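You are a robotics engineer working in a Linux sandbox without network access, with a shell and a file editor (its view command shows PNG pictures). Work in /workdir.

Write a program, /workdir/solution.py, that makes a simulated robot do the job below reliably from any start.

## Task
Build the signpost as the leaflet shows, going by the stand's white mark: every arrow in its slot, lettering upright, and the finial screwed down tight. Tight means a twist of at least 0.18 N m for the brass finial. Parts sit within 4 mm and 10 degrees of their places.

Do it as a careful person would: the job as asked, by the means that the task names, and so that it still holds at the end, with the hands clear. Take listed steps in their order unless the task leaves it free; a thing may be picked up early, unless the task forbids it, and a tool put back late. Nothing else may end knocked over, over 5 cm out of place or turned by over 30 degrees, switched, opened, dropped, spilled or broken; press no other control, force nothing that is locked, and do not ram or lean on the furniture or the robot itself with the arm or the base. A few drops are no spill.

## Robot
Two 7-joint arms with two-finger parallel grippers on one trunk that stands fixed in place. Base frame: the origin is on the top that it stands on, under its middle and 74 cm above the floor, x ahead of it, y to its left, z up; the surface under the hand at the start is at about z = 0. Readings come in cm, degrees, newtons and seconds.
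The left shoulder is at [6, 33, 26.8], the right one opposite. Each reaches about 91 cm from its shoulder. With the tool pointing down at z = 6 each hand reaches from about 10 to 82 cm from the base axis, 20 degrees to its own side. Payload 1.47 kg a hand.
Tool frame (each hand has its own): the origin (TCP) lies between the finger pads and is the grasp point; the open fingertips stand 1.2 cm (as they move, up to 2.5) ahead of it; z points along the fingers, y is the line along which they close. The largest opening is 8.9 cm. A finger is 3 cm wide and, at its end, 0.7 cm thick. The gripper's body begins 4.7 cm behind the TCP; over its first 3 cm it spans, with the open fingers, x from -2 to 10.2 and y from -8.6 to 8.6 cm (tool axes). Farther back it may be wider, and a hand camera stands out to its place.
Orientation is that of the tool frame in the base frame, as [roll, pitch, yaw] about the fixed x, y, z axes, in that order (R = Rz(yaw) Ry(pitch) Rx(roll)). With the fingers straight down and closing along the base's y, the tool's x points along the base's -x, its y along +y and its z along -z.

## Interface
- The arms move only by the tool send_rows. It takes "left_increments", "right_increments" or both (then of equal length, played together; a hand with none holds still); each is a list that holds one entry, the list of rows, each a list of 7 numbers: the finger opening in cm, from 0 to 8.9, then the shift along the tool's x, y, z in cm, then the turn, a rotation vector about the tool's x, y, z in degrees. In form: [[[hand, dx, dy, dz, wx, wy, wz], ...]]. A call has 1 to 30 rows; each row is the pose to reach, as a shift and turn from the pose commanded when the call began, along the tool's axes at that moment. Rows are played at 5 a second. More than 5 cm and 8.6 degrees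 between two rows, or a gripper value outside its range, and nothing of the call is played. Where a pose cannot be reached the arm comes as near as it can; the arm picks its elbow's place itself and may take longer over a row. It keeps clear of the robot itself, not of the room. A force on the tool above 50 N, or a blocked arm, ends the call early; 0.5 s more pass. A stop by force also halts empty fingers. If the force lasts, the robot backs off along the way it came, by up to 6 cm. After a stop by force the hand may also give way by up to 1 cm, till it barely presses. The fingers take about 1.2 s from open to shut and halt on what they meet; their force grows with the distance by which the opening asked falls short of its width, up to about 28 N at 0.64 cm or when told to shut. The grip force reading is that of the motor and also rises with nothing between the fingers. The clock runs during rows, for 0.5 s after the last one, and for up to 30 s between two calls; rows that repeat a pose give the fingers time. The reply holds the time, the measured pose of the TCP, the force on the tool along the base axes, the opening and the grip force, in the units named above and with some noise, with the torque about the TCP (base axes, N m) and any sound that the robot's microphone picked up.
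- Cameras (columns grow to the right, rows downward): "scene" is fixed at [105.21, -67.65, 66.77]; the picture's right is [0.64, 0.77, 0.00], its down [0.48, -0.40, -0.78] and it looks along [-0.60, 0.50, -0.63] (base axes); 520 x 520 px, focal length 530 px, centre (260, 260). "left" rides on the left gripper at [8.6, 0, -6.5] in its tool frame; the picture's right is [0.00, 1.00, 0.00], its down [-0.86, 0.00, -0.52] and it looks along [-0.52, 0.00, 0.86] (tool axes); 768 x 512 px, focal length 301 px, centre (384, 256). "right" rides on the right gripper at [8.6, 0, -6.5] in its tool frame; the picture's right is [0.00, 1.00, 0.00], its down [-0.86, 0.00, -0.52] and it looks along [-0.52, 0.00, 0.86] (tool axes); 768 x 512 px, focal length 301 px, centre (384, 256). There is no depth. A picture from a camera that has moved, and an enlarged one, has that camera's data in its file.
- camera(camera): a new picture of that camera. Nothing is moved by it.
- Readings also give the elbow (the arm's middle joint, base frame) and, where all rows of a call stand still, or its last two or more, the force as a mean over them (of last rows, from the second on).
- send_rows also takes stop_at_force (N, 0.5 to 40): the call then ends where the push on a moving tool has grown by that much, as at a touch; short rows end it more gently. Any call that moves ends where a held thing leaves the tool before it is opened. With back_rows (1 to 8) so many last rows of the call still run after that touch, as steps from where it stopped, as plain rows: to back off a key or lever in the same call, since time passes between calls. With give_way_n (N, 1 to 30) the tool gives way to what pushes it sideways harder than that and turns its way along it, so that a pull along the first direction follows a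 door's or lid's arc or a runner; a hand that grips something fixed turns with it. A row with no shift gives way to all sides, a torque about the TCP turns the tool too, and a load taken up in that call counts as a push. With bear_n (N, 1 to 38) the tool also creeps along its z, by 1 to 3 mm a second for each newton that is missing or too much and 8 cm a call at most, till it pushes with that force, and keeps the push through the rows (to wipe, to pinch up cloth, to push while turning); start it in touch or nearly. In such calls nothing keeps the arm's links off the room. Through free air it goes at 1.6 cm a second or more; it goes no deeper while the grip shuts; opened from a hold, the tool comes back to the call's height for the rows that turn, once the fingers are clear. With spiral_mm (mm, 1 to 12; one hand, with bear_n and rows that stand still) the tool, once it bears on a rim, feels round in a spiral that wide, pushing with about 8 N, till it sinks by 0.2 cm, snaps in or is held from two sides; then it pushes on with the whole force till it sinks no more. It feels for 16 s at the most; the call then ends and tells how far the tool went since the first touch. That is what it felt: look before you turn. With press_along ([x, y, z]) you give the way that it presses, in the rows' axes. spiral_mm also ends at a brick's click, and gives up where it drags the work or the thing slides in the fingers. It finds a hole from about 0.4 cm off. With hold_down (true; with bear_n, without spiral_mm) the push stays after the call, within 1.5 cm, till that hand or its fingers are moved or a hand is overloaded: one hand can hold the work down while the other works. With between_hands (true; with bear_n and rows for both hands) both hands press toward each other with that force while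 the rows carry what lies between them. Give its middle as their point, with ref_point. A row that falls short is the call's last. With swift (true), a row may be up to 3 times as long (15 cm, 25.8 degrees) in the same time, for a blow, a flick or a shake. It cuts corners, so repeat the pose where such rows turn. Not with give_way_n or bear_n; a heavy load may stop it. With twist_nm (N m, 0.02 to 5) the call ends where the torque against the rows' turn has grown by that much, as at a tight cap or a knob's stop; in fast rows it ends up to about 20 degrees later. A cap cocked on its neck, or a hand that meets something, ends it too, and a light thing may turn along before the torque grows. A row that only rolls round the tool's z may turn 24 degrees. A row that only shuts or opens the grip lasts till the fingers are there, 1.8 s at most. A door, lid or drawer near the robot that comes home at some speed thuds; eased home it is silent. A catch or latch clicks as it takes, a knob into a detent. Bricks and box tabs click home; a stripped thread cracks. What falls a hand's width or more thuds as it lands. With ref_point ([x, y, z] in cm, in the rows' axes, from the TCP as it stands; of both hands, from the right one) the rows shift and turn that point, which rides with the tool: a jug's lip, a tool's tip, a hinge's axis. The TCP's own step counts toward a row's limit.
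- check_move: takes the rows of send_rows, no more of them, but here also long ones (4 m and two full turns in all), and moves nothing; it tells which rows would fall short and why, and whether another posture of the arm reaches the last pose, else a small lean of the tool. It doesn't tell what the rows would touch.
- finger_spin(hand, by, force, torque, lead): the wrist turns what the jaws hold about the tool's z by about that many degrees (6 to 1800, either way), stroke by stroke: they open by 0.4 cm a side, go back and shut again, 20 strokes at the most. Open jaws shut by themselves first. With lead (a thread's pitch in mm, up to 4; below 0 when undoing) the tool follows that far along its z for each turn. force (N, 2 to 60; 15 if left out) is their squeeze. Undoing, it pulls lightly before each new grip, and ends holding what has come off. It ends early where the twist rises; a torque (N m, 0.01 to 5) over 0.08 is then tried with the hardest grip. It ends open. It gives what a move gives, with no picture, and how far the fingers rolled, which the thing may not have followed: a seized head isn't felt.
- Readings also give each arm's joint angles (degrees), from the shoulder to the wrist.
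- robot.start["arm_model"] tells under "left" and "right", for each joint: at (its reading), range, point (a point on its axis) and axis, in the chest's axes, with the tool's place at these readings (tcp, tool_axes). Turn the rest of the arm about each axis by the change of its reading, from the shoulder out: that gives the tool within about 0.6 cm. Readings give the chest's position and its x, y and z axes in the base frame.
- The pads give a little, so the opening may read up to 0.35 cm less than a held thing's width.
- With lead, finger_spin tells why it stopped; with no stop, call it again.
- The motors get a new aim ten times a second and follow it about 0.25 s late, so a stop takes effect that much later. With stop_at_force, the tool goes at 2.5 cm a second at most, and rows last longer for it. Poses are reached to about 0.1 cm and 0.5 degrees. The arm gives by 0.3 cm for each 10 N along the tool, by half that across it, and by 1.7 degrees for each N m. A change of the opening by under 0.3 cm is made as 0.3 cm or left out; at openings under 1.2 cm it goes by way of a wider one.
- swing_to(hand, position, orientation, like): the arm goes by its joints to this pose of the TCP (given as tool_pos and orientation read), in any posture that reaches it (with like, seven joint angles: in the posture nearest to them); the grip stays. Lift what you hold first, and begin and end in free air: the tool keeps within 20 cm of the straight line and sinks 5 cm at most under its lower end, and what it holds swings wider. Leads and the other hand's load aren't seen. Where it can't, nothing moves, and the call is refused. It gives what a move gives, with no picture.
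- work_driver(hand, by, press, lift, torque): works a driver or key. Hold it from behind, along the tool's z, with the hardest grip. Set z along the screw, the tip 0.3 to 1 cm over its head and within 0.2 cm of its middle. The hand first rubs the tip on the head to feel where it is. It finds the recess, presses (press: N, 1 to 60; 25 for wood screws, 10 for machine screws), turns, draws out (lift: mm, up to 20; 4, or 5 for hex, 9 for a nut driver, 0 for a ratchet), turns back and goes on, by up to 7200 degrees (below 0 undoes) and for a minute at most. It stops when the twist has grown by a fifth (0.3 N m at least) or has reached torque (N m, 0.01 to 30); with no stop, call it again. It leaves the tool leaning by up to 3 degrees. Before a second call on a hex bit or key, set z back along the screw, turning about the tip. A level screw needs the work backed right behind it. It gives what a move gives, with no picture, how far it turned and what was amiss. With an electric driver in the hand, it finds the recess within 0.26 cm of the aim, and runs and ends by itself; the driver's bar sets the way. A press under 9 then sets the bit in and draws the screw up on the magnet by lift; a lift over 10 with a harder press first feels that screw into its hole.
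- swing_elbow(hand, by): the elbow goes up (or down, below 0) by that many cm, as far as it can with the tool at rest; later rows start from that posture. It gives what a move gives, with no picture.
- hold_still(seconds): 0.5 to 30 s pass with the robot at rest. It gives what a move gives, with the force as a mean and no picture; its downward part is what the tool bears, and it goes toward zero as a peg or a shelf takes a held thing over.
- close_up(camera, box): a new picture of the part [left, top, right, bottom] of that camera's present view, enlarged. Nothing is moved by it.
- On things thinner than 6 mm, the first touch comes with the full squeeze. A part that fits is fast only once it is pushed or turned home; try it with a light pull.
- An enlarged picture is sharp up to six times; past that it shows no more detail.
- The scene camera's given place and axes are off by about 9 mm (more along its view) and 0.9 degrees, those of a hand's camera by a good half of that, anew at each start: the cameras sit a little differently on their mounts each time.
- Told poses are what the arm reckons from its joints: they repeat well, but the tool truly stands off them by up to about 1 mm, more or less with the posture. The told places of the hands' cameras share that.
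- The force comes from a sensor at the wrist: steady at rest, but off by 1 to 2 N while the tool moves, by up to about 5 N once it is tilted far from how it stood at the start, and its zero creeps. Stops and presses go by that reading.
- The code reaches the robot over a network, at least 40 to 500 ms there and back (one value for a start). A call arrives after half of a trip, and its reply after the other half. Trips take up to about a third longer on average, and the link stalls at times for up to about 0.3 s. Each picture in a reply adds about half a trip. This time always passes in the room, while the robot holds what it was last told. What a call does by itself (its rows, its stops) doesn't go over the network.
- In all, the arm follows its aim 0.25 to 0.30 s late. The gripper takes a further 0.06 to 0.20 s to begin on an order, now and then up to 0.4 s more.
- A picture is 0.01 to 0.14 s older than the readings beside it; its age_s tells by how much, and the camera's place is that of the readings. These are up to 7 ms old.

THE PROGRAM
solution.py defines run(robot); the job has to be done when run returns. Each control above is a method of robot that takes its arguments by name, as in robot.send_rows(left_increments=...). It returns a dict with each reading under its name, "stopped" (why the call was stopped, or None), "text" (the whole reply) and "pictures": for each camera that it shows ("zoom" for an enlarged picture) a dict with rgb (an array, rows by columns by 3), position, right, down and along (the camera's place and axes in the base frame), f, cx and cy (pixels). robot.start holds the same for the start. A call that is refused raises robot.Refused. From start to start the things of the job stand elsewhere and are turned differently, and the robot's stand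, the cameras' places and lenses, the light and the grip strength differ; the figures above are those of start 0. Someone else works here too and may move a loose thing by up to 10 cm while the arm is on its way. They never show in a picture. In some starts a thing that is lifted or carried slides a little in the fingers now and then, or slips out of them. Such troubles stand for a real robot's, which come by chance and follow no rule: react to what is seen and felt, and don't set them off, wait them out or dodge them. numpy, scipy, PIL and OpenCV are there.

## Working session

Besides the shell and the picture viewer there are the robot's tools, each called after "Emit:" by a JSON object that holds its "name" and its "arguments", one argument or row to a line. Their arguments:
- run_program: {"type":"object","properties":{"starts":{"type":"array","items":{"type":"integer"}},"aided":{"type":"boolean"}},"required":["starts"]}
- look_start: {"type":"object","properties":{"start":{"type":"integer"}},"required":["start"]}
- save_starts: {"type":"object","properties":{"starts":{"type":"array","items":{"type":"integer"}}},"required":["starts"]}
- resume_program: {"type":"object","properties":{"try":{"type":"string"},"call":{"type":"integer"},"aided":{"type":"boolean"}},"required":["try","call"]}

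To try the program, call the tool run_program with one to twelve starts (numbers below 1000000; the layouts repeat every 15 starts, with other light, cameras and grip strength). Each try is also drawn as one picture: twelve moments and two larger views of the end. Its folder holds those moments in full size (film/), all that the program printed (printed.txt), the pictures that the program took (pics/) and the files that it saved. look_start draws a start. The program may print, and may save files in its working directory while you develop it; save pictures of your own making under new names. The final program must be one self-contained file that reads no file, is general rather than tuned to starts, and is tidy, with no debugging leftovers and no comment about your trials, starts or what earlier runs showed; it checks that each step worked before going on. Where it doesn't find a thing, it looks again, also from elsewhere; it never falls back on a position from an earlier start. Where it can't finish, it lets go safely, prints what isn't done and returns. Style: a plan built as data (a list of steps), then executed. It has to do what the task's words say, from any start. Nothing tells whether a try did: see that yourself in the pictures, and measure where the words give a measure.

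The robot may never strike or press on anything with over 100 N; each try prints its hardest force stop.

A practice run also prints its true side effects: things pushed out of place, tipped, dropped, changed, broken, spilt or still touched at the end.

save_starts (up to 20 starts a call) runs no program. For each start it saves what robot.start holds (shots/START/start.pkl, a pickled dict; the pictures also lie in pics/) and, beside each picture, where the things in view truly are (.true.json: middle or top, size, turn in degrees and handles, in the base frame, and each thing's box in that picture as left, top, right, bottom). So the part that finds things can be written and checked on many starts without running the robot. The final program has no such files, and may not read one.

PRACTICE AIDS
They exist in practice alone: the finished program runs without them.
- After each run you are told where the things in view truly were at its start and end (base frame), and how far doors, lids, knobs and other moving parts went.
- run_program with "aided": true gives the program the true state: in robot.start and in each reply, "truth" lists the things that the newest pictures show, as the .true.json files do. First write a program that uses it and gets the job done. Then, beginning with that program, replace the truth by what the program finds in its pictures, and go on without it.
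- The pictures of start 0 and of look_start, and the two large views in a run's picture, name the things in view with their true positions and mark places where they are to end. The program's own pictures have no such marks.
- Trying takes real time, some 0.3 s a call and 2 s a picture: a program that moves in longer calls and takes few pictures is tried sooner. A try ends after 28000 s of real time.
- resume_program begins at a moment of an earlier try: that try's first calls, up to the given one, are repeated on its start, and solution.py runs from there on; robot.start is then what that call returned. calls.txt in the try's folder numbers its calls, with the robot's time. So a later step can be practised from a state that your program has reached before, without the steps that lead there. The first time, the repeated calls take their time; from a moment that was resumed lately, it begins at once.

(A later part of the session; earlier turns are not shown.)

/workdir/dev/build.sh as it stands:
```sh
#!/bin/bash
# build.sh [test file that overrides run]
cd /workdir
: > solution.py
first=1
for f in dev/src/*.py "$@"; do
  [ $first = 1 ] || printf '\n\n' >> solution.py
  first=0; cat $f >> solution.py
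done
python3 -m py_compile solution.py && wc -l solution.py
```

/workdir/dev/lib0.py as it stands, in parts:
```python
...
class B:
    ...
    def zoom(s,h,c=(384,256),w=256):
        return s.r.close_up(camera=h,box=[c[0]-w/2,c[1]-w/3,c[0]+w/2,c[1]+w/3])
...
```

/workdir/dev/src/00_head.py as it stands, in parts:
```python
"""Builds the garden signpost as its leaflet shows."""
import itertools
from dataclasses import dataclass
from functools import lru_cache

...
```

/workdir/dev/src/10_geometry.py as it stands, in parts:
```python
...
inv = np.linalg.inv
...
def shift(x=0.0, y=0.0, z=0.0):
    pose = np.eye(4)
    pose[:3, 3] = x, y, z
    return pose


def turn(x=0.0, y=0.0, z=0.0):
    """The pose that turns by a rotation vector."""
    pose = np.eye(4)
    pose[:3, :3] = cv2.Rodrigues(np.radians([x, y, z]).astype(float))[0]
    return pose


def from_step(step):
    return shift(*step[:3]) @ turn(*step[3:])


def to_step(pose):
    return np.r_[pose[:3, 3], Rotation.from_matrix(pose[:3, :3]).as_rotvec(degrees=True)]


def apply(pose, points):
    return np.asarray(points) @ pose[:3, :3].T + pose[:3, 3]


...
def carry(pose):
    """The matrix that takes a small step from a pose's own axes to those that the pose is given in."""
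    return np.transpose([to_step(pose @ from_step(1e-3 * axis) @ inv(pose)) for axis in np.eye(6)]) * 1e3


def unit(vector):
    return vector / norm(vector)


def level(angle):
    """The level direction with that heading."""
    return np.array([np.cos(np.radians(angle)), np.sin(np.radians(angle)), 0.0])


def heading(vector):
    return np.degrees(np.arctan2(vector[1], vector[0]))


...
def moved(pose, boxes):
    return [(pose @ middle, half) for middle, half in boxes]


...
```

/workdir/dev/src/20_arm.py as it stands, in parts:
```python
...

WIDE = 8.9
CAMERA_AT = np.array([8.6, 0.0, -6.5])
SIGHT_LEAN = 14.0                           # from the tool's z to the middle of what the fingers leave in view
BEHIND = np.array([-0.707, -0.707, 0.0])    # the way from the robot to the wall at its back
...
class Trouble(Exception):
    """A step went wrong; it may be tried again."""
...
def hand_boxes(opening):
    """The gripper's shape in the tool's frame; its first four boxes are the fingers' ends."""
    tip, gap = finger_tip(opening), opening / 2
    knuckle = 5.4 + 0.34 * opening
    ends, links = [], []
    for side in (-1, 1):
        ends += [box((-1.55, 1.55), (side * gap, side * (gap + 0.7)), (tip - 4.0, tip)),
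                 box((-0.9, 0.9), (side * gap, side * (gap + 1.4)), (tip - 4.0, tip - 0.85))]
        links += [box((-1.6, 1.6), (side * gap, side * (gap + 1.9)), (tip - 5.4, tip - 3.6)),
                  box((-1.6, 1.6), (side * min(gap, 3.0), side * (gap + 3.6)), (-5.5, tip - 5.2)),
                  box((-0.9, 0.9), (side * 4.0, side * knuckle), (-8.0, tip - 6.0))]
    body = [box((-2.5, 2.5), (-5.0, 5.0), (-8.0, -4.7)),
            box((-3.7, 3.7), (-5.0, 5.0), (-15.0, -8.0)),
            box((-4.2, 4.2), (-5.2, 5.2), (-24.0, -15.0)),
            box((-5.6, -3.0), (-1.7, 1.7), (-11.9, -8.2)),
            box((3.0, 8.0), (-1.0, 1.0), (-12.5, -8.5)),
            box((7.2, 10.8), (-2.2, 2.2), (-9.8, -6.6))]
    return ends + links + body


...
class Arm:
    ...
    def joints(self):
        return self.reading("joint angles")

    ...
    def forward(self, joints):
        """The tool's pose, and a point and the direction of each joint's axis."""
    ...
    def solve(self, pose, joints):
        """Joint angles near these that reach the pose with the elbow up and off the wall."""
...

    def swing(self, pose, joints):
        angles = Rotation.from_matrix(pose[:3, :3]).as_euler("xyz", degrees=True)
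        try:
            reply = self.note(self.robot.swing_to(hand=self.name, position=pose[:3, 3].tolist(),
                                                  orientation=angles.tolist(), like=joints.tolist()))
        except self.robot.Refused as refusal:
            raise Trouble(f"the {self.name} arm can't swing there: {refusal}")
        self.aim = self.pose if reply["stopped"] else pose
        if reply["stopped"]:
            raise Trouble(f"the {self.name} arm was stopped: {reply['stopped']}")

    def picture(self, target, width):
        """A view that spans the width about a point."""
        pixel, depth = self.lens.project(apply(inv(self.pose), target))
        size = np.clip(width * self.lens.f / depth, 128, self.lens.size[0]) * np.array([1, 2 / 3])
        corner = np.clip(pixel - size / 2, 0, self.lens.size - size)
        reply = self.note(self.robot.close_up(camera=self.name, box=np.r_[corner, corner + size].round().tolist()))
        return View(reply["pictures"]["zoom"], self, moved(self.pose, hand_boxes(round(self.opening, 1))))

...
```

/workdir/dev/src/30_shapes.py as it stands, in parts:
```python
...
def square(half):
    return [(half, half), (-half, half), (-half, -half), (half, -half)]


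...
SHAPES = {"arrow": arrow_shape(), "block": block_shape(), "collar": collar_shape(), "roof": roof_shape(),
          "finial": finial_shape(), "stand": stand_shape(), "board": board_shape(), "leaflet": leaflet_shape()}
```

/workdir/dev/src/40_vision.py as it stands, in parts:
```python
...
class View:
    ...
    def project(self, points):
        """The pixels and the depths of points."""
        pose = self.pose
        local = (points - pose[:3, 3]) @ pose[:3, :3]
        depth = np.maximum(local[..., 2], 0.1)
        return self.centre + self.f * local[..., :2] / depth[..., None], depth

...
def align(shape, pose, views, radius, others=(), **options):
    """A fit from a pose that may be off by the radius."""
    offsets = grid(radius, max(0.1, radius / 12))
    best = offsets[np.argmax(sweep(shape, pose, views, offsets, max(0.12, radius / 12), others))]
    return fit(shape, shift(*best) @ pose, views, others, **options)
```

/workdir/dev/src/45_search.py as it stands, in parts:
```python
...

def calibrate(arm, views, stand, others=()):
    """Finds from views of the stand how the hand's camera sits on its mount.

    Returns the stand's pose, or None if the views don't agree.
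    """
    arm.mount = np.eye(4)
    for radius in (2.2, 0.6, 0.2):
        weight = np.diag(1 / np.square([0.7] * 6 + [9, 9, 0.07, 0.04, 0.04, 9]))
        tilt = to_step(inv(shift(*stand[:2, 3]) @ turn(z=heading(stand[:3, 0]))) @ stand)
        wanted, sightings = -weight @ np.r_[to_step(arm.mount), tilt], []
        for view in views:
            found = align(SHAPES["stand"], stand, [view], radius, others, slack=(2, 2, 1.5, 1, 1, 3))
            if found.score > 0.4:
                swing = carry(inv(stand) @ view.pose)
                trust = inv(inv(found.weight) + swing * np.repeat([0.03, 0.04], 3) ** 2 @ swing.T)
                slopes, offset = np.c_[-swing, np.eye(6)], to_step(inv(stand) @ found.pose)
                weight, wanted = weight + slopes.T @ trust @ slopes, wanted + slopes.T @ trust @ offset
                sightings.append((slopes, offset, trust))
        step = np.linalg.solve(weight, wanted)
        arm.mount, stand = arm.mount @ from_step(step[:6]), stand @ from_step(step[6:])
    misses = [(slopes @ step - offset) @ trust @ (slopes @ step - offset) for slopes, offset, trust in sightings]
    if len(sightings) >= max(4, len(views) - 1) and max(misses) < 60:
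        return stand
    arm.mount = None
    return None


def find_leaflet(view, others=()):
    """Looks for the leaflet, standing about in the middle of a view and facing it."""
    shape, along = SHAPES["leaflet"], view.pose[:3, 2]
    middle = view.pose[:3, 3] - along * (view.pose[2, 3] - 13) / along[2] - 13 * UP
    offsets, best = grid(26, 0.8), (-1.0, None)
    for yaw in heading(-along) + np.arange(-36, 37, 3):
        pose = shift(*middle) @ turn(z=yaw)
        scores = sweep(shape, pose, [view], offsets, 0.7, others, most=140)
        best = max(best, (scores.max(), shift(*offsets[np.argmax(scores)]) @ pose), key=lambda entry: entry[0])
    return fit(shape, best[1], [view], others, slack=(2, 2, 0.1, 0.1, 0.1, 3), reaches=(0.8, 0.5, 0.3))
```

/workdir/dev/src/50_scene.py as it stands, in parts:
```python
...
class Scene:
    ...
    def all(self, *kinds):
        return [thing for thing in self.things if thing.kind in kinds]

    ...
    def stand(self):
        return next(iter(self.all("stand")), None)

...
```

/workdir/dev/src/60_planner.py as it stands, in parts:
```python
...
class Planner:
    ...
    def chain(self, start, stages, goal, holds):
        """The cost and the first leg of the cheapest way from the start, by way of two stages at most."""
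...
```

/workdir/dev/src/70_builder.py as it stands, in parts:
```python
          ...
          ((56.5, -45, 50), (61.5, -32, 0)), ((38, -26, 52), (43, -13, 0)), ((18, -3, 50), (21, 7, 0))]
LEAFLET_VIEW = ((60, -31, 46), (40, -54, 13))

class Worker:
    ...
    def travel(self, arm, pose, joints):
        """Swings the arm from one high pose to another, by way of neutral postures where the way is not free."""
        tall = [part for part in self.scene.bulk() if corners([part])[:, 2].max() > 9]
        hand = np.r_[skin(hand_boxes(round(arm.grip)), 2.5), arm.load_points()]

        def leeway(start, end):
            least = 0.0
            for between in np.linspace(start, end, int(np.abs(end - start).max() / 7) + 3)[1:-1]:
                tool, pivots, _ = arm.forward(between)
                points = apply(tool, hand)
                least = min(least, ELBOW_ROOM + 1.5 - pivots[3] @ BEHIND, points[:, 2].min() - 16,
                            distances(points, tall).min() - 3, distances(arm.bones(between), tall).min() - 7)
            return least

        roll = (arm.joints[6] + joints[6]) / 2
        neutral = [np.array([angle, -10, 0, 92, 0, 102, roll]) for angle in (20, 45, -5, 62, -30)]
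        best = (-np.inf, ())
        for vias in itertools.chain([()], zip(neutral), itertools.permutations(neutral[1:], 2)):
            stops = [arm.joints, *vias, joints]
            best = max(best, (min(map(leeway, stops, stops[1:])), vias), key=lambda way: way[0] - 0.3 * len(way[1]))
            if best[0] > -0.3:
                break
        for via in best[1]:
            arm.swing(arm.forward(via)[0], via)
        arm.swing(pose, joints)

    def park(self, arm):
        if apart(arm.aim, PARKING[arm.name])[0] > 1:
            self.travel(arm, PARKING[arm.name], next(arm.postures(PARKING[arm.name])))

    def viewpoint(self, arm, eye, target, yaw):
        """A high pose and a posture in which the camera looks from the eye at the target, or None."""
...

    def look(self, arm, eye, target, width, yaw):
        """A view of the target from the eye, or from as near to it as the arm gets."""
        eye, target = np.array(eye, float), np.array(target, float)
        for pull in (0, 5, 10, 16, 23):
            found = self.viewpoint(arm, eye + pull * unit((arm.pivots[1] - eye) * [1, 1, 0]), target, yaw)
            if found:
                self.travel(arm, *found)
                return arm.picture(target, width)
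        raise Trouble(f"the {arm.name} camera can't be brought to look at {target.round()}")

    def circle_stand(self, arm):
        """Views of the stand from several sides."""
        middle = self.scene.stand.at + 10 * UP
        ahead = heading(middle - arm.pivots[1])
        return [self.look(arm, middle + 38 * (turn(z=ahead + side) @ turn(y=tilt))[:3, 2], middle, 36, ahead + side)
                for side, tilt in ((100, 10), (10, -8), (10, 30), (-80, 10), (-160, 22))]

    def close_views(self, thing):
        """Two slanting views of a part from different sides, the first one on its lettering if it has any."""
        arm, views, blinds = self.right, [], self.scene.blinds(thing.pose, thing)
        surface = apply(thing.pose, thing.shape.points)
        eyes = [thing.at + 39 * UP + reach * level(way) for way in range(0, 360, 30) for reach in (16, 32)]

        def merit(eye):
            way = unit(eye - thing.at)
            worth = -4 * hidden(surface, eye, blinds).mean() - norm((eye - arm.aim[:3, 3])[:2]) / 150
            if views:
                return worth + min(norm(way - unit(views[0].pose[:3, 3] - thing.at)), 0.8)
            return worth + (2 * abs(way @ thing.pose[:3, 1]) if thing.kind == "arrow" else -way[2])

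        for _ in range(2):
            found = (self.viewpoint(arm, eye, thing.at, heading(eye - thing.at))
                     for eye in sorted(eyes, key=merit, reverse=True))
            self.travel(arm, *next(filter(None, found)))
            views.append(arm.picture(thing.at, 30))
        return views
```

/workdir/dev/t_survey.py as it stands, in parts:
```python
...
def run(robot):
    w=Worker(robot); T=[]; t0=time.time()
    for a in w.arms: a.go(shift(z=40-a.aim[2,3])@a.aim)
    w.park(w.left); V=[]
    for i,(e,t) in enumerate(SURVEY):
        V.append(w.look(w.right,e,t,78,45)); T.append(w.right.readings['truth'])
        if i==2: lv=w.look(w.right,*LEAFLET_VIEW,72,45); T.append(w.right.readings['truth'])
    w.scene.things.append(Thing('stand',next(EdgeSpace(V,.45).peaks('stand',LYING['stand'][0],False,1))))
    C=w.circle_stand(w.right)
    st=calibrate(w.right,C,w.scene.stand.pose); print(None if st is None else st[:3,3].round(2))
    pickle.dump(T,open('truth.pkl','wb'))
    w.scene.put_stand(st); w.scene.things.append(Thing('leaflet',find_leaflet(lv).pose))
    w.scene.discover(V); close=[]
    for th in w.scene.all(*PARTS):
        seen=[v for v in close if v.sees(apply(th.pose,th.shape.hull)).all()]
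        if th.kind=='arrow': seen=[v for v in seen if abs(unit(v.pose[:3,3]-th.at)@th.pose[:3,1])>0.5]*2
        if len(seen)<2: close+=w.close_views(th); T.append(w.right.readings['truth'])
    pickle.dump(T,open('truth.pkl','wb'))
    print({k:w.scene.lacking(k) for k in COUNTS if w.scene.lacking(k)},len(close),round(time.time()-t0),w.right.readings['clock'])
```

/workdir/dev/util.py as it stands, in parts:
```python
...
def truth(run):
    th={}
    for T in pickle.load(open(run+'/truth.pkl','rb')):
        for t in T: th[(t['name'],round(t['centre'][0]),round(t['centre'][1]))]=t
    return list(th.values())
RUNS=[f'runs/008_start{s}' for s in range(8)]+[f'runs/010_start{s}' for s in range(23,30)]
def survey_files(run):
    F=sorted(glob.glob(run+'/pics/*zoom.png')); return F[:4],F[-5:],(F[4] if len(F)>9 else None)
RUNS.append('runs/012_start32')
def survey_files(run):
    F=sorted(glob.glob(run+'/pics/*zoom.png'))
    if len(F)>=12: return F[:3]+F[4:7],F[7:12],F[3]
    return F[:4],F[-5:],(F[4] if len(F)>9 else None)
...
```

```bash
cd /workdir && python3 - <<'EOF'
p='/workdir/dev/src/20_arm.py'; s=open(p).read()
s=s.replace('''        pixel, depth = self.lens.project(apply(inv(self.pose), target))
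''','''        time.sleep(SETTLE)
        pixel, depth = self.lens.project(apply(inv(self.pose), target))
''')
s=s.replace("moved(self.pose, hand_boxes(round(self.opening, 1))))","moved(self.pose, hand_boxes(round(self.opening, 1))[:10]))")
s=s.replace('''WIDE = 8.9
''','''WIDE = 8.9
SETTLE = 0.3                                # seconds for the arm to come to rest before a picture
''')
s=s.replace("its first four boxes are the fingers' ends.","the first ten boxes are the fingers, their ends first.")
open(p,'w').write(s)
p='/workdir/dev/src/00_head.py'; s=open(p).read()
s=s.replace("import itertools\n","import itertools\nimport time\n")
open(p,'w').write(s)

p='/workdir/dev/src/45_search.py'; s=open(p).read()
a=s.index('def calibrate('); b=s.index('def find_leaflet(')
s=s[:a]+'''def calibrate(arm, views, stand, others=()):
    """Finds from views of the stand how the hand's camera sits on its mount.

    Returns the stand's pose, or None if the views don't agree.
    """
    arm.mount = np.eye(4)
    prior = np.diag(1 / np.square([0.7] * 6 + [9, 9, 0.07, 0.04, 0.04, 9]))
    for radius in (2.2, 0.6, 0.2, 0.2):
        tilt = to_step(inv(shift(*stand[:2, 3]) @ turn(z=heading(stand[:3, 0]))) @ stand)
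        sightings = []
        for view in views:
            found = align(SHAPES["stand"], stand, [view], radius, others, slack=(2, 2, 1.5, 1, 1, 3))
            if found.score > 0.4:
                swing = carry(inv(stand) @ view.pose)
                trust = inv(inv(found.weight) + swing * np.repeat([0.03, 0.04], 3) ** 2 @ swing.T)
                sightings.append((np.c_[-swing, np.eye(6)], to_step(inv(stand) @ found.pose), trust))
        misses = np.zeros(len(sightings))
        for _ in range(5):
            weight, wanted = prior, -prior @ np.r_[to_step(arm.mount), tilt]
            for (slopes, offset, trust), miss in zip(sightings, misses):
                pull = slopes.T @ trust / (1 + miss / 8)
                weight, wanted = weight + pull @ slopes, wanted + pull @ offset
            step = np.linalg.solve(weight, wanted)
            misses = np.array([(slopes @ step - offset) @ trust @ (slopes @ step - offset)
                               for slopes, offset, trust in sightings])
        arm.mount, stand = arm.mount @ from_step(step[:6]), stand @ from_step(step[6:])
    if (misses < 30).sum() >= len(views) - 1:
        return stand
    arm.mount = None
    return None


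'''+s[b:]
open(p,'w').write(s)

p='/workdir/dev/src/70_builder.py'; s=open(p).read()
a=s.index('        roll = (arm.joints[6]'); b=s.index('    def park(')
s=s[:a]+'''        roll = (arm.joints[6] + joints[6]) / 2
        neutral = [np.array([angle, -10, 0, 92, 0, 102, roll]) for angle in (20, 45, -5, 62, -30)]
        best = (-np.inf, ())
        for vias in itertools.chain([()], zip(neutral), itertools.permutations(neutral[1:], 2)):
            stops = [arm.joints, *vias, joints]
            best = max(best, (min(map(leeway, stops, stops[1:])), vias), key=lambda way: way[0] - 0.3 * len(way[1]))
            if best[0] > -0.3:
                break
        if all(arm.swing(arm.forward(via)[0], via) for via in best[1]) and arm.swing(pose, joints):
            return True
        return all(arm.swing(arm.forward(via)[0], via) for via in neutral[:2]) and arm.swing(pose, joints)

'''+s[b:]
s=s.replace('''"""Swings the arm from one high pose to another, by way of neutral postures where the way is not free."""''','''"""Swings the arm between high poses, by neutral postures where the way is not free; tells if it got there."""''')
s=s.replace('''    def look(self, arm, eye, target, width, yaw):
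        """A view of the target from the eye, or from as near to it as the arm gets."""''','''    def look(self, arm, eye, target, width, yaw, aside=0.0):
        """A view of the target from the eye, or from as near to it as the arm gets; the camera may aim aside."""''')
s=s.replace('''            found = self.viewpoint(arm, eye + pull * unit((arm.pivots[1] - eye) * [1, 1, 0]), target, yaw)
            if found:
                self.travel(arm, *found)
                return''','''            inward = pull * unit((arm.pivots[1] - eye) * [1, 1, 0])
            found = self.viewpoint(arm, eye + inward, target + aside * level(yaw + 90), yaw)
            if found and self.travel(arm, *found):
                return''')
a=s.index('        return [self.look(arm, middle'); b=s.index('    def close_views(')
s=s[:a]+'''        return [self.look(arm, middle + 38 * (turn(z=yaw) @ turn(y=tilt))[:3, 2], middle, 36, yaw, aside)
                for yaw, tilt, aside in np.add(STAND_VIEWS, [ahead, 0, 0])]

'''+s[b:]
s=s.replace('''LEAFLET_VIEW =''','''# How the camera stands to the stand while its mount is measured: its way, its tilt, and how far aside it aims.
STAND_VIEWS = [(100, 14, 0), (10, -12, 17), (10, 30, 0), (10, 14, -19), (-80, 14, 0), (-160, 22, 0)]
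LEAFLET_VIEW =''')
s=s.replace('''            self.travel(arm, *next(filter(None, found)))
            views.append(arm.picture(thing.at, 30))''','''            if any(self.travel(arm, *viewpoint) for viewpoint in filter(None, found)):
                views.append(arm.picture(thing.at, 30))''')
open(p,'w').write(s)
p='/workdir/dev/src/20_arm.py'; s=open(p).read()
s=s.replace('''    def swing(self, pose, joints):
''','''    def swing(self, pose, joints):
        """Goes to a pose by the joints; tells whether the robot found a way."""
''')
s=s.replace('''        except self.robot.Refused as refusal:
            raise Trouble(f"the {self.name} arm can't swing there: {refusal}")
''','''        except self.robot.Refused:
            return False
''')
s=s.replace('''            raise Trouble(f"the {self.name} arm was stopped: {reply['stopped']}")
''','''            raise Trouble(f"the {self.name} arm was stopped: {reply['stopped']}")
        return True
''')
open(p,'w').write(s)
p='/workdir/dev/util.py'; s=open(p).read()
s+='''
def survey_files(run):
    F=sorted(glob.glob(run+'/pics/*zoom.png')); n=6 if int(run.split('/')[-1][:3])>13 else 5
    return F[:3]+F[4:7],F[7:7+n],F[3]
def close_files(run): return sorted(glob.glob(run+'/pics/*zoom.png'))[13:]
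'''
open(p,'w').write(s)
EOF
cat > dev/spy.py <<'EOF'
import pickle
np.set_printoptions(suppress=True,linewidth=200,precision=2)
LOG=open('log.txt','w')
def log(*a): print(*a,file=LOG,flush=True)
class Spy:
    def __init__(s,robot): s.r=robot; s.start=robot.start; s.Refused=robot.Refused; s.n=0; s.truth=[]
    def __getattr__(s,name):
        def call(**k):
            s.n+=1; h=k.get('hand') or k.get('camera') or ('left' if 'left_increments' in k else 'right')
            d={a:(np.round(b,1).tolist() if isinstance(b,(list,float)) else b) for a,b in k.items() if 'increments' not in a and a not in('hand','camera','box')}
            if name=='send_rows': R=k[h+'_increments'][0]; d['rows']=len(R); d['last']=np.round(R[-1],2).tolist()
            try: r=getattr(s.r,name)(**k)
            except s.Refused as e: log(s.n,name,h,d,'REFUSED',e); raise
            if 'truth' in r and r.get('pictures'): s.truth.append(r['truth'])
            if name=='close_up': log(s.n,'pic',h,r.get(h+'_tool_pos'),r.get(h+'_orientation'))
            else: log(s.n,name,h,d,'->',r.get(h+'_tool_pos'),r.get(h+'_orientation'),'F',r.get(h+'_ft_force'),'T',r.get(h+'_wrist_torque'),'o',r.get(h+'_opening'),r.get(h+'_grasp_force'),r['stopped'] or '',*[l for l in r['text'].split('\n') if l and not l.split(':')[0] in r])
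            return r
        return call
EOF
sed -i 's/    w=Worker(robot); T/    robot=Spy(robot); w=Worker(robot); T/' dev/t_survey.py
dev/build.sh dev/spy.py dev/t_survey.py
```

```text
1440 solution.py
```

Emit:
{"name": "run_program", "arguments": {
  "starts": [0,1,2,3,4,5,6,7],
  "aided": true
}}

```text
start 0: the program ran to its end; ended at 198 s after 77 calls; force stops 0; side effects: none; picture: runs/014_start0/film.png
truly, at the start (base frame, cm): signpost stand middle [49.0, -13.3, 11.6], turned -118.0 degrees; post collar middle [62.4, -22.4, 3.7], turned 120.0 degrees; slotted block middle [57.7, -26.8, 3.4], turned -122.0 degrees; slotted block middle [37.9, 8.2, 3.4], turned 3.0 degrees; slotted block middle [49.5, -33.9, 3.4], turned 132.0 degrees; slotted block middle [29.3, -1.0, 3.4], turned 36.0 degrees; arrow sign middle [23.6, 11.8, 3.0], turned 133.0 degrees; arrow sign middle [68.1, -32.3, 3.0], turned 135.0 degrees; arrow sign middle [16.0, 4.7, 3.0], turned 133.0 degrees; arrow sign middle [60.7, -39.6, 3.0], turned 135.0 degrees; arrow sign middle [29.3, 13.8, 3.0], turned 111.0 degrees; arrow sign middle [77.9, -26.5, 0.6], turned 161.0 degrees; arrow sign middle [57.1, -43.3, 3.0], turned 135.0 degrees; arrow sign middle [19.8, 8.3, 3.0], turned 133.0 degrees; arrow sign middle [64.4, -35.9, 3.0], turned 135.0 degrees; post roof middle [19.7, -10.3, 2.4], turned 6.0 degrees
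truly, at the end (base frame, cm): signpost stand middle [49.0, -13.3, 11.6], turned -118.0 degrees; post collar middle [62.4, -22.4, 3.7], turned 120.0 degrees; slotted block middle [57.7, -26.8, 3.4], turned -122.0 degrees; slotted block middle [37.9, 8.2, 3.4], turned 3.0 degrees; slotted block middle [49.5, -33.9, 3.4], turned 132.0 degrees; slotted block middle [29.3, -1.0, 3.4], turned 36.0 degrees; arrow sign middle [68.1, -32.3, 3.0], turned 135.0 degrees; arrow sign middle [16.0, 4.7, 3.0], turned 133.0 degrees; arrow sign middle [60.7, -39.6, 3.0], turned 135.0 degrees; arrow sign middle [29.3, 13.8, 3.0], turned 111.0 degrees; arrow sign middle [77.9, -26.5, 0.6], turned 161.0 degrees; arrow sign middle [57.1, -43.3, 3.0], turned 135.0 degrees; arrow sign middle [19.8, 8.3, 3.0], turned 133.0 degrees; arrow sign middle [64.4, -35.9, 3.0], turned 135.0 degrees; post roof middle [19.7, -10.3, 2.4], turned 6.0 degrees; brass finial middle [14.7, -1.7, 3.0], turned -78.0 degrees
[ 48.92 -13.33   0.03]
{} 20 888 196.6

start 1: the program did not end by itself; ended at 59 s after 31 calls; force stops 0; side effects: none; picture: runs/014_start1/film.png
truly, at the start (base frame, cm): signpost stand middle [46.3, -11.4, 11.6], turned 16.0 degrees; post collar middle [62.2, -21.2, 3.7], turned 135.0 degrees; slotted block middle [55.9, -27.6, 3.4], turned 139.0 degrees; slotted block middle [38.3, 7.9, 3.4], turned -118.0 degrees; slotted block middle [49.5, -33.9, 3.4], turned 132.0 degrees; slotted block middle [29.7, -2.7, 3.4], turned -103.0 degrees; arrow sign middle [28.4, 9.1, 3.0], turned -52.0 degrees; arrow sign middle [68.1, -32.3, 3.0], turned 135.0 degrees; arrow sign middle [18.4, 3.5, 3.0], turned 126.0 degrees; arrow sign middle [60.7, -39.6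, 3.0], turned 135.0 degrees; arrow sign middle [31.2, 15.4, 3.0], turned -61.0 degrees; arrow sign middle [72.4, -27.1, 3.0], turned -114.0 degrees; arrow sign middle [55.6, -45.1, 3.0], turned 10.0 degrees; arrow sign middle [23.9, 7.1, 3.0], turned 126.0 degrees; arrow sign middle [66.4, -36.4, 3.0], turned -44.0 degrees; brass finial middle [12.7, 0.7, 3.4], turned 135.0 degrees
truly, at the end (base frame, cm): signpost stand middle [46.3, -11.4, 11.6], turned 16.0 degrees; post collar middle [62.2, -21.2, 3.7], turned 135.0 degrees; slotted block middle [55.9, -27.6, 3.4], turned 139.0 degrees; slotted block middle [38.3, 7.9, 3.4], turned -118.0 degrees; slotted block middle [49.5, -33.9, 3.4], turned 132.0 degrees; slotted block middle [29.7, -2.7, 3.4], turned -103.0 degrees; arrow sign middle [28.4, 9.1, 3.0], turned -52.0 degrees; arrow sign middle [68.1, -32.3, 3.0], turned 135.0 degrees; arrow sign middle [18.4, 3.5, 3.0], turned 126.0 degrees; arrow sign middle [60.7, -39.6, 3.0], turned 135.0 degrees; arrow sign middle [31.2, 15.4, 3.0], turned -61.0 degrees; arrow sign middle [72.4, -27.1, 3.0], turned -114.0 degrees; arrow sign middle [55.6, -45.1, 3.0], turned 10.0 degrees; arrow sign middle [23.9, 7.1, 3.0], turned 126.0 degrees; arrow sign middle [66.4, -36.4, 3.0], turned -44.0 degrees; post roof middle [19.4, -9.8, 2.4], turned -64.0 degrees
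[ 46.32 -11.41   0.02]

start 2: the program ran to its end; ended at 154 s after 65 calls; force stops 0; side effects: none; picture: runs/014_start2/film.png
truly, at the start (base frame, cm): signpost stand middle [43.0, -13.9, 11.6], turned 32.0 degrees; post collar middle [65.1, -23.4, 3.7], turned -146.0 degrees; slotted block middle [56.9, -28.1, 3.4], turned 138.0 degrees; slotted block middle [42.6, 6.0, 2.6], turned 88.0 degrees; slotted block middle [50.4, -34.4, 3.4], turned 131.0 degrees; slotted block middle [28.3, 0.0, 3.4], turned 141.0 degrees; arrow sign middle [23.8, 12.0, 3.0], turned 135.0 degrees; arrow sign middle [69.0, -33.1, 3.0], turned 134.0 degrees; arrow sign middle [16.4, 4.6, 3.0], turned 135.0 degrees; arrow sign middle [61.6, -40.3, 3.0], turned 134.0 degrees; arrow sign middle [32.2, 14.0, 3.0], turned 59.0 degrees; arrow sign middle [73.8, -27.6, 3.0], turned -50.0 degrees; arrow sign middle [54.9, -47.8, 0.6], turned -47.0 degrees; arrow sign middle [20.1, 8.3, 3.0], turned 135.0 degrees; arrow sign middle [65.3, -36.7, 3.0], turned 134.0 degrees; post roof middle [15.1, -13.9, 0.7], turned 37.0 degrees
truly, at the end (base frame, cm): signpost stand middle [43.0, -13.9, 11.6], turned 32.0 degrees; post collar middle [65.1, -23.4, 3.7], turned -146.0 degrees; slotted block middle [56.9, -28.1, 3.4], turned 138.0 degrees; slotted block middle [42.6, 6.0, 2.6], turned 88.0 degrees; slotted block middle [50.4, -34.4, 3.4], turned 131.0 degrees; slotted block middle [28.3, 0.0, 3.4], turned 141.0 degrees; arrow sign middle [23.8, 12.0, 3.0], turned 135.0 degrees; arrow sign middle [69.0, -33.1, 3.0], turned 134.0 degrees; arrow sign middle [16.4, 4.6, 3.0], turned 135.0 degrees; arrow sign middle [61.6, -40.3, 3.0], turned 134.0 degrees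; arrow sign middle [32.2, 14.0, 3.0], turned 59.0 degrees; arrow sign middle [73.8, -27.6, 3.0], turned -50.0 degrees; arrow sign middle [54.9, -47.8, 0.6], turned -47.0 degrees; arrow sign middle [20.1, 8.3, 3.0], turned 135.0 degrees; arrow sign middle [65.3, -36.7, 3.0], turned 134.0 degrees; post roof middle [15.1, -13.9, 0.7], turned 37.0 degrees
[ 43.02 -13.82  -0.01]
{'arrow': 3, 'finial': 1} 14 876 153.1

start 3: the program crashed; ended at 175 s after 66 calls; force stops 0; side effects: none; picture: runs/014_start3/film.png
truly, at the start (base frame, cm): signpost stand middle [44.3, -8.6, 11.6], turned 162.0 degrees; post collar middle [60.4, -22.7, 3.7], turned 100.0 degrees; slotted block middle [55.9, -27.6, 3.4], turned 139.0 degrees; slotted block middle [36.6, 7.6, 3.4], turned 68.0 degrees; slotted block middle [49.5, -33.9, 3.4], turned 132.0 degrees; slotted block middle [28.3, 0.0, 3.4], turned 141.0 degrees; arrow sign middle [25.6, 10.9, 3.0], turned 108.0 degrees; arrow sign middle [68.1, -32.3, 3.0], turned 135.0 degrees; arrow sign middle [16.5, 4.3, 3.0], turned -53.0 degrees; arrow sign middle [60.7, -39.6, 3.0], turned 135.0 degrees; arrow sign middle [23.9, 20.4, 3.0], turned -51.0 degrees; arrow sign middle [79.4, -32.0, 0.6], turned 77.0 degrees; arrow sign middle [57.1, -43.3, 3.0], turned 135.0 degrees; arrow sign middle [64.4, -35.9, 3.0], turned 135.0 degrees; post roof middle [17.6, -13.4, 0.7], turned 24.0 degrees; brass finial middle [15.0, -2.9, 3.0], turned 149.0 degrees
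truly, at the end (base frame, cm): signpost stand middle [44.3, -8.6, 11.6], turned 162.0 degrees; post collar middle [60.4, -22.7, 3.7], turned 100.0 degrees; slotted block middle [55.9, -27.6, 3.4], turned 139.0 degrees; slotted block middle [36.6, 7.6, 3.4], turned 68.0 degrees; slotted block middle [49.5, -33.9, 3.4], turned 132.0 degrees; slotted block middle [28.3, 0.0, 3.4], turned 141.0 degrees; arrow sign middle [25.6, 10.9, 3.0], turned 108.0 degrees; arrow sign middle [68.1, -32.3, 3.0], turned 135.0 degrees; arrow sign middle [16.5, 4.3, 3.0], turned -53.0 degrees; arrow sign middle [60.7, -39.6, 3.0], turned 135.0 degrees; arrow sign middle [23.9, 20.4, 3.0], turned -51.0 degrees; arrow sign middle [79.4, -32.0, 0.6], turned 77.0 degrees; arrow sign middle [57.1, -43.3, 3.0], turned 135.0 degrees; arrow sign middle [20.1, 8.3, 3.0], turned 135.0 degrees; arrow sign middle [64.4, -35.9, 3.0], turned 135.0 degrees; post roof middle [17.6, -13.4, 0.7], turned 24.0 degrees
[44.3  -8.55 -0.04]
Traceback (most recent call last):
  File "solution.py", line 1438, in run
    if len(seen)<2: close+=w.close_views(th); T.append(w.right.readings['truth'])
                           ~~~~~~~~~~~~~^^^^
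  File "solution.py", line 1396, in close_views
    if any(self.travel(arm, *viewpoint) for viewpoint in filter(None, found)):
       ~~~^^^^^^^^^^^^^^^^^^^^^^^^^^^^^^^^^^^^^^^^^^^^^^^^^^^^^^^^^^^^^^^^^^^
  File "solution.py", line 1396, in <genexpr>
    if any(self.travel(arm, *viewpoint) for viewpoint in filter(None, found)):
           ~~~~~~~~~~~^^^^^^^^^^^^^^^^^
  File "solution.py", line 1342, in travel
    if all(arm.swing(arm.forward(via)[0], via) for via in best[1]) and arm.swing(pose, joints):
                                                                       ~~~~~~~~~^^^^^^^^^^^^^^
  File "solution.py", line 351, in swing
    raise Trouble(f"the {self.name} arm was stopped: {reply['stopped']}")
<run_path>.Trouble: the right arm was stopped: stopped (right hand): the arm was blocked (upper arm on something outside); the commanded pose is now the measured one

start 4: the program did not end by itself; ended at 46 s after 31 calls; force stops 0; side effects: none; picture: runs/014_start4/film.png
truly, at the start (base frame, cm): signpost stand middle [43.2, -15.5, 11.6], turned -164.0 degrees; post collar middle [62.2, -21.2, 3.7], turned 135.0 degrees; slotted block middle [55.9, -27.6, 3.4], turned 139.0 degrees; slotted block middle [36.1, 5.7, 3.4], turned 14.0 degrees; slotted block middle [49.5, -33.9, 3.4], turned 132.0 degrees; slotted block middle [30.4, -3.0, 3.4], turned 113.0 degrees; arrow sign middle [23.7, 12.6, 3.0], turned 140.0 degrees; arrow sign middle [68.1, -32.3, 3.0], turned 135.0 degrees; arrow sign middle [60.7, -39.6, 3.0], turned 135.0 degrees; arrow sign middle [25.7, 19.1, 3.0], turned 85.0 degrees; arrow sign middle [74.8, -28.2, 3.0], turned -35.0 degrees; arrow sign middle [56.9, -46.0, 3.0], turned 28.0 degrees; arrow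 sign middle [20.4, 8.6, 3.0], turned 140.0 degrees; arrow sign middle [64.4, -35.9, 3.0], turned 135.0 degrees; post roof middle [24.1, -8.3, 2.4], turned 63.0 degrees; leaflet middle [34.9, -52.9, 13.3], turned 142.0 degrees
truly, at the end (base frame, cm): signpost stand middle [43.2, -15.5, 11.6], turned -164.0 degrees; post collar middle [62.2, -21.2, 3.7], turned 135.0 degrees; slotted block middle [55.9, -27.6, 3.4], turned 139.0 degrees; slotted block middle [36.1, 5.7, 3.4], turned 14.0 degrees; slotted block middle [49.5, -33.9, 3.4], turned 132.0 degrees; slotted block middle [30.4, -3.0, 3.4], turned 113.0 degrees; arrow sign middle [23.7, 12.6, 3.0], turned 140.0 degrees; arrow sign middle [68.1, -32.3, 3.0], turned 135.0 degrees; arrow sign middle [18.1, 0.3, 3.0], turned -31.0 degrees; arrow sign middle [60.7, -39.6, 3.0], turned 135.0 degrees; arrow sign middle [25.7, 19.1, 3.0], turned 85.0 degrees; arrow sign middle [74.8, -28.2, 3.0], turned -35.0 degrees; arrow sign middle [56.9, -46.0, 3.0], turned 28.0 degrees; arrow sign middle [20.4, 8.6, 3.0], turned 140.0 degrees; arrow sign middle [64.4, -35.9, 3.0], turned 135.0 degrees; post roof middle [24.1, -8.3, 2.4], turned 63.0 degrees
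[ 43.15 -15.43   0.05]

start 5: the program ran to its end; ended at 193 s after 69 calls; force stops 0; side effects: none; picture: runs/014_start5/film.png
truly, at the start (base frame, cm): signpost stand middle [44.9, -14.4, 11.6], turned -140.0 degrees; post collar middle [64.9, -23.2, 3.7], turned 42.0 degrees; slotted block middle [55.9, -27.6, 3.4], turned 139.0 degrees; slotted block middle [38.6, 8.5, 3.4], turned 46.0 degrees; slotted block middle [49.5, -33.9, 3.4], turned 132.0 degrees; slotted block middle [26.2, 0.8, 3.4], turned 149.0 degrees; arrow sign middle [24.2, 12.3, 3.0], turned 134.0 degrees; arrow sign middle [68.1, -32.3, 3.0], turned 135.0 degrees; arrow sign middle [16.7, 5.0, 3.0], turned 134.0 degrees; arrow sign middle [60.7, -39.6, 3.0], turned 135.0 degrees; arrow sign middle [27.9, 16.0, 3.0], turned 134.0 degrees; arrow sign middle [74.3, -28.7, 3.0], turned 85.0 degrees; arrow sign middle [59.0, -47.3, 3.0], turned -53.0 degrees; arrow sign middle [16.8, 9.8, 3.0], turned 130.0 degrees; arrow sign middle [64.4, -35.9, 3.0], turned 135.0 degrees; post roof middle [22.1, -6.0, 2.4], turned 134.0 degrees
truly, at the end (base frame, cm): signpost stand middle [44.9, -14.4, 11.6], turned -140.0 degrees; post collar middle [64.9, -23.2, 3.7], turned 42.0 degrees; slotted block middle [55.9, -27.6, 3.4], turned 139.0 degrees; slotted block middle [38.6, 8.5, 3.4], turned 46.0 degrees; slotted block middle [49.5, -33.9, 3.4], turned 132.0 degrees; slotted block middle [26.2, 0.8, 3.4], turned 149.0 degrees; arrow sign middle [24.2, 12.3, 3.0], turned 134.0 degrees; arrow sign middle [68.1, -32.3, 3.0], turned 135.0 degrees; arrow sign middle [16.7, 5.0, 3.0], turned 134.0 degrees; arrow sign middle [60.7, -39.6, 3.0], turned 135.0 degrees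; arrow sign middle [27.9, 16.0, 3.0], turned 134.0 degrees; arrow sign middle [74.3, -28.7, 3.0], turned 85.0 degrees; arrow sign middle [59.0, -47.3, 3.0], turned -53.0 degrees; arrow sign middle [16.8, 9.8, 3.0], turned 130.0 degrees; arrow sign middle [64.4, -35.9, 3.0], turned 135.0 degrees; post roof middle [22.1, -6.0, 2.4], turned 134.0 degrees
[ 44.78 -14.37   0.02]
{'finial': 1} 18 874 191.7

start 6: the program crashed; ended at 229 s after 93 calls; force stops 0; side effects: none; picture: runs/014_start6/film.png
truly, at the start (base frame, cm): signpost stand middle [37.5, -0.9, 11.6], turned 53.0 degrees; post collar middle [57.6, -17.2, 3.7], turned -29.0 degrees; slotted block middle [48.8, -20.5, 3.4], turned 139.0 degrees; slotted block middle [29.7, 13.2, 3.4], turned 71.0 degrees; slotted block middle [42.4, -26.9, 3.4], turned 132.0 degrees; slotted block middle [20.7, 8.1, 3.4], turned 142.0 degrees; arrow sign middle [16.0, 20.0, 3.0], turned 136.0 degrees; arrow sign middle [61.5, -25.6, 3.0], turned -45.0 degrees; arrow sign middle [8.8, 12.4, 3.0], turned 136.0 degrees; arrow sign middle [53.7, -32.6, 3.0], turned 135.0 degrees; arrow sign middle [19.6, 23.7, 3.0], turned 136.0 degrees; arrow sign middle [67.4, -22.2, 3.0], turned 168.0 degrees; arrow sign middle [51.6, -40.6, 3.0], turned 6.0 degrees; arrow sign middle [12.4, 16.2, 3.0], turned 136.0 degrees; arrow sign middle [59.2, -28.9, 3.0], turned -57.0 degrees; post roof middle [10.7, -7.1, 0.7], turned 92.0 degrees
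truly, at the end (base frame, cm): signpost stand middle [37.5, -0.9, 11.6], turned 53.0 degrees; post collar middle [57.6, -17.2, 3.7], turned -29.0 degrees; slotted block middle [48.8, -20.5, 3.4], turned 139.0 degrees; slotted block middle [29.7, 13.2, 3.4], turned 71.0 degrees; slotted block middle [42.4, -26.9, 3.4], turned 132.0 degrees; slotted block middle [20.7, 8.1, 3.4], turned 142.0 degrees; arrow sign middle [16.0, 20.0, 3.0], turned 136.0 degrees; arrow sign middle [61.5, -25.6, 3.0], turned -45.0 degrees; arrow sign middle [8.8, 12.4, 3.0], turned 136.0 degrees; arrow sign middle [53.7, -32.6, 3.0], turned 135.0 degrees; arrow sign middle [19.6, 23.7, 3.0], turned 136.0 degrees; arrow sign middle [67.4, -22.2, 3.0], turned 168.0 degrees; arrow sign middle [51.6, -40.6, 3.0], turned 6.0 degrees; arrow sign middle [12.4, 16.2, 3.0], turned 136.0 degrees; arrow sign middle [59.2, -28.9, 3.0], turned -57.0 degrees; post roof middle [10.7, -7.1, 0.7], turned 92.0 degrees
[37.51 -0.94 -0.  ]
Traceback (most recent call last):
  File "solution.py", line 1438, in run
    if len(seen)<2: close+=w.close_views(th); T.append(w.right.readings['truth'])
                           ~~~~~~~~~~~~~^^^^
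  File "solution.py", line 1396, in close_views
    if any(self.travel(arm, *viewpoint) for viewpoint in filter(None, found)):
       ~~~^^^^^^^^^^^^^^^^^^^^^^^^^^^^^^^^^^^^^^^^^^^^^^^^^^^^^^^^^^^^^^^^^^^
  File "solution.py", line 1396, in <genexpr>
    if any(self.travel(arm, *viewpoint) for viewpoint in filter(None, found)):
           ~~~~~~~~~~~^^^^^^^^^^^^^^^^^
  File "solution.py", line 1342, in travel
    if all(arm.swing(arm.forward(via)[0], via) for via in best[1]) and arm.swing(pose, joints):
       ~~~^^^^^^^^^^^^^^^^^^^^^^^^^^^^^^^^^^^^^^^^^^^^^^^^^^^^^^^^
  File "solution.py", line 1342, in <genexpr>
    if all(arm.swing(arm.forward(via)[0], via) for via in best[1]) and arm.swing(pose, joints):
           ~~~~~~~~~^^^^^^^^^^^^^^^^^^^^^^^^^^
  File "solution.py", line 351, in swing
    raise Trouble(f"the {self.name} arm was stopped: {reply['stopped']}")
<run_path>.Trouble: the right arm was stopped: stopped (left hand): the arm was blocked (arm near the other arm); the commanded pose is now the measured one

start 7: the program did not end by itself; ended at 57 s after 31 calls; force stops 0; side effects: none; picture: runs/014_start7/film.png
truly, at the start (base frame, cm): signpost stand middle [42.9, -13.8, 11.6], turned -87.0 degrees; post collar middle [62.4, -21.0, 3.7], turned 134.0 degrees; slotted block middle [55.9, -27.2, 3.4], turned 138.0 degrees; slotted block middle [38.7, 7.9, 3.4], turned 49.0 degrees; slotted block middle [49.4, -33.4, 3.4], turned 131.0 degrees; slotted block middle [27.5, -1.2, 3.4], turned 48.0 degrees; arrow sign middle [20.4, 15.1, 3.0], turned -58.0 degrees; arrow sign middle [68.0, -32.2, 3.0], turned 134.0 degrees; arrow sign middle [11.8, 6.4, 3.0], turned 46.0 degrees; arrow sign middle [60.5, -39.4, 3.0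], turned 134.0 degrees; arrow sign middle [29.2, 16.3, 3.0], turned 157.0 degrees; arrow sign middle [71.8, -28.6, 3.0], turned 134.0 degrees; arrow sign middle [54.2, -48.8, 0.6], turned -50.0 degrees; arrow sign middle [20.1, 8.3, 3.0], turned 135.0 degrees; arrow sign middle [64.2, -35.8, 3.0], turned 134.0 degrees; post roof middle [16.3, -14.9, 0.7], turned -10.0 degrees
truly, at the end (base frame, cm): signpost stand middle [42.9, -13.8, 11.6], turned -87.0 degrees; post collar middle [62.4, -21.0, 3.7], turned 134.0 degrees; slotted block middle [55.9, -27.2, 3.4], turned 138.0 degrees; slotted block middle [38.7, 7.9, 3.4], turned 49.0 degrees; slotted block middle [49.4, -33.4, 3.4], turned 131.0 degrees; slotted block middle [27.5, -1.2, 3.4], turned 48.0 degrees; arrow sign middle [20.4, 15.1, 3.0], turned -58.0 degrees; arrow sign middle [68.0, -32.2, 3.0], turned 134.0 degrees; arrow sign middle [11.8, 6.4, 3.0], turned 46.0 degrees; arrow sign middle [60.5, -39.4, 3.0], turned 134.0 degrees; arrow sign middle [29.2, 16.3, 3.0], turned 157.0 degrees; arrow sign middle [71.8, -28.6, 3.0], turned 134.0 degrees; arrow sign middle [54.2, -48.8, 0.6], turned -50.0 degrees; arrow sign middle [20.1, 8.3, 3.0], turned 135.0 degrees; arrow sign middle [64.2, -35.8, 3.0], turned 134.0 degrees; post roof middle [16.3, -14.9, 0.7], turned -10.0 degrees
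[ 42.89 -13.78   0.06]
```

```bash
cd /workdir
for s in 1 4 7; do echo "== $s"; cat runs/014_start$s/printed.txt | tail -5; tail -2 runs/014_start$s/calls.txt; ls -la --time-style=full-iso runs/014_start$s | awk '{print $7,$9}' | tr '\n' ' '; done; echo; for s in 3 6; do echo "== $s"; tail -5 runs/014_start$s/log.txt | cut -c1-420; done; grep -h REFUSED runs/014_start*/log.txt | cut -c1-250; free -m; nproc; cat /sys/fs/cgroup/memory.max /sys/fs/cgroup/memory.events 2>/dev/null
```

```text
== 1
[ 46.32 -11.41   0.02]
30 57.7 s swing_to
31 58.4 s close_up
  12:33:30.827355945 . 12:24:52.471339918 .. 00:00:00.000000000 calls.txt 12:33:30.515355936 film 00:00:00.000000000 film.png 12:25:32.243341148 log.txt 12:25:32.205930067 pics 12:25:34.683341224 printed.txt 12:24:24.473450487 solution.py 12:25:34.686740227 truth.pkl == 4
[ 43.15 -15.43   0.05]
30 45.9 s swing_to
31 46.3 s close_up
  12:33:09.227355278 . 12:24:52.471339918 .. 00:00:00.000000000 calls.txt 12:33:09.067355273 film 00:00:00.000000000 film.png 12:25:28.831341043 log.txt 12:25:28.805363205 pics 12:25:31.195341116 printed.txt 12:24:27.994310129 solution.py 12:25:31.197761798 truth.pkl == 7
[ 42.89 -13.78   0.06]
30 56.2 s swing_to
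31 57.1 s close_up
  12:36:48.103362045 . 12:24:52.471339918 .. 00:00:00.000000000 calls.txt 12:36:47.915362039 film 00:00:00.000000000 film.png 12:33:12.248212238 log.txt 12:33:12.207355370 pics 12:33:16.931355516 printed.txt 12:24:44.166108375 solution.py 12:33:16.947355516 truth.pkl 
== 3
62 pic right None None
63 swing_to right {'position': [39.8, 13.4, 37.2], 'orientation': [180.0, 8.3, 60.0], 'like': [54.3, 37.6, -0.0, 38.3, -0.9, 112.4, -5.9]} -> [39.72, 13.4, 37.15] [-179.9, 8.5, 59.9] F [-0.4, 0.1, -0.6] T [-0.04, -0.04, 0.02] o 8.89 0.1 
64 pic right None None
65 swing_to right {'position': [24.2, 1.3, 43.9], 'orientation': [-176.8, 2.4, 115.2], 'like': [62.0, -10.0, 0.0, 92.0, 0.0, 102.0, -53.1]} -> [24.2, 1.26, 43.83] [-176.9, 2.3, 115.3] F [-0.1, 0.0, 0.0] T [0.0, 0.0, 0.0] o 8.89 0.1 
66 swing_to right {'position': [12.3, -13.1, 38.9], 'orientation': [156.5, 17.8, -157.6], 'like': [115.3, -82.5, -11.3, 146.6, -27.0, 89.7, -100.9]} -> [15.56, -9.37, 43.25] [163.1, 2.5, 173.7] F [0.4, -0.3, -0.3] T [0.07, 0.08, 0.02] o 8.89 0.1 stopped (right hand): the arm was blocked (upper arm on something outside); the commanded pose is now the measured one
== 6
89 pic right None None
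90 swing_to right {'position': [42.5, -19.7, 43.8], 'orientation': [-177.4, 3.1, 59.8], 'like': [20.0, -10.0, 0.0, 92.0, 0.0, 102.0, -39.7]} -> [42.5, -19.74, 43.86] [-177.3, 2.9, 60.1] F [-0.2, 0.1, 0.0] T [-0.01, -0.03, 0.01] o 8.89 0.0 
91 swing_to right {'position': [-8.3, 13.0, 37.2], 'orientation': [-144.5, 3.7, -87.4], 'like': [122.5, 10.2, 1.4, 85.3, -32.3, 100.3, -148.9]} -> [-8.31, 12.94, 37.24] [-144.5, 3.6, -87.4] F [-0.3, 0.0, 0.3] T [-0.01, 0.02, -0.01] o 8.89 0.1 
92 pic right None None
93 swing_to right {'position': [33.4, -5.5, 43.8], 'orientation': [-176.0, -0.2, 137.1], 'like': [45.0, -10.0, 0.0, 92.0, 0.0, 102.0, -92.1]} -> [-9.36, 12.96, 45.03] [172.7, -0.5, -124.0] F [1.1, -0.6, 3.5] T [0.04, 0.05, -0.02] o 8.89 0.4 stopped (left hand): the arm was blocked (arm near the other arm); the commanded pose is now the measured one
66 swing_to right {'position': [4.7, 19.9, 37.3], 'orientation': [-144.5, 3.7, -117.4], 'like': [122.7, 85.0, -153.4, 51.1, 82.3, 139.4, 166.2]} REFUSED it found no way there; nothing moved
69 swing_to right {'position': [4.7, 19.9, 37.3], 'orientation': [-144.5, 3.7, -117.4], 'like': [122.7, 85.0, -153.4, 51.1, 82.3, 139.4, 166.2]} REFUSED it found no way there; nothing moved
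32 swing_to right {'position': [-12.6, 4.6, 38.9], 'orientation': [-156.5, 17.8, -112.4], 'like': [130.3, -1.8, 1.4, 94.8, -25.7, 101.0, -114.0]} REFUSED it found no way there; nothing moved
35 swing_to right {'position': [-12.6, 4.6, 38.9], 'orientation': [-156.5, 17.8, -112.4], 'like': [130.3, -1.8, 1.4, 94.8, -25.7, 101.0, -114.0]} REFUSED it found no way there; nothing moved
68 swing_to right {'position': [-11.9, 9.2, 37.2], 'orientation': [-144.5, 3.7, -87.4], 'like': [128.1, 8.5, 1.6, 86.9, -30.8, 103.4, -143.9]} REFUSED it found no way there; nothing moved
71 swing_to right {'position': [-11.9, 9.2, 37.2], 'orientation': [-144.5, 3.7, -87.4], 'like': [128.1, 8.5, 1.6, 86.9, -30.8, 103.4, -143.9]} REFUSED it found no way there; nothing moved
77 swing_to right {'position': [-1.9, 15.9, 38.9], 'orientation': [-156.5, 17.8, -112.4], 'like': [-43.5, -96.8, 20.1, 82.2, 84.3, 136.1, 163.4]} REFUSED it found no way there; nothing moved
80 swing_to right {'position': [-1.9, 15.9, 38.9], 'orientation': [-156.5, 17.8, -112.4], 'like': [-43.5, -96.8, 20.1, 82.2, 84.3, 136.1, 163.4]} REFUSED it found no way there; nothing moved
84 swing_to right {'position': [14.0, 26.9, 36.8], 'orientation': [-180.0, 8.3, 150.0], 'like': [85.9, 40.9, -0.4, 34.5, -7.6, 108.1, -66.5]} REFUSED it found no way there; nothing moved
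87 swing_to right {'position': [14.0, 26.9, 36.8], 'orientation': [-180.0, 8.3, 150.0], 'like': [85.9, 40.9, -0.4, 34.5, -7.6, 108.1, -66.5]} REFUSED it found no way there; nothing moved
               total        used        free      shared  buff/cache   available
Mem:            3984         267        3803          13          74        3716
Swap:              0           0           0
2
```

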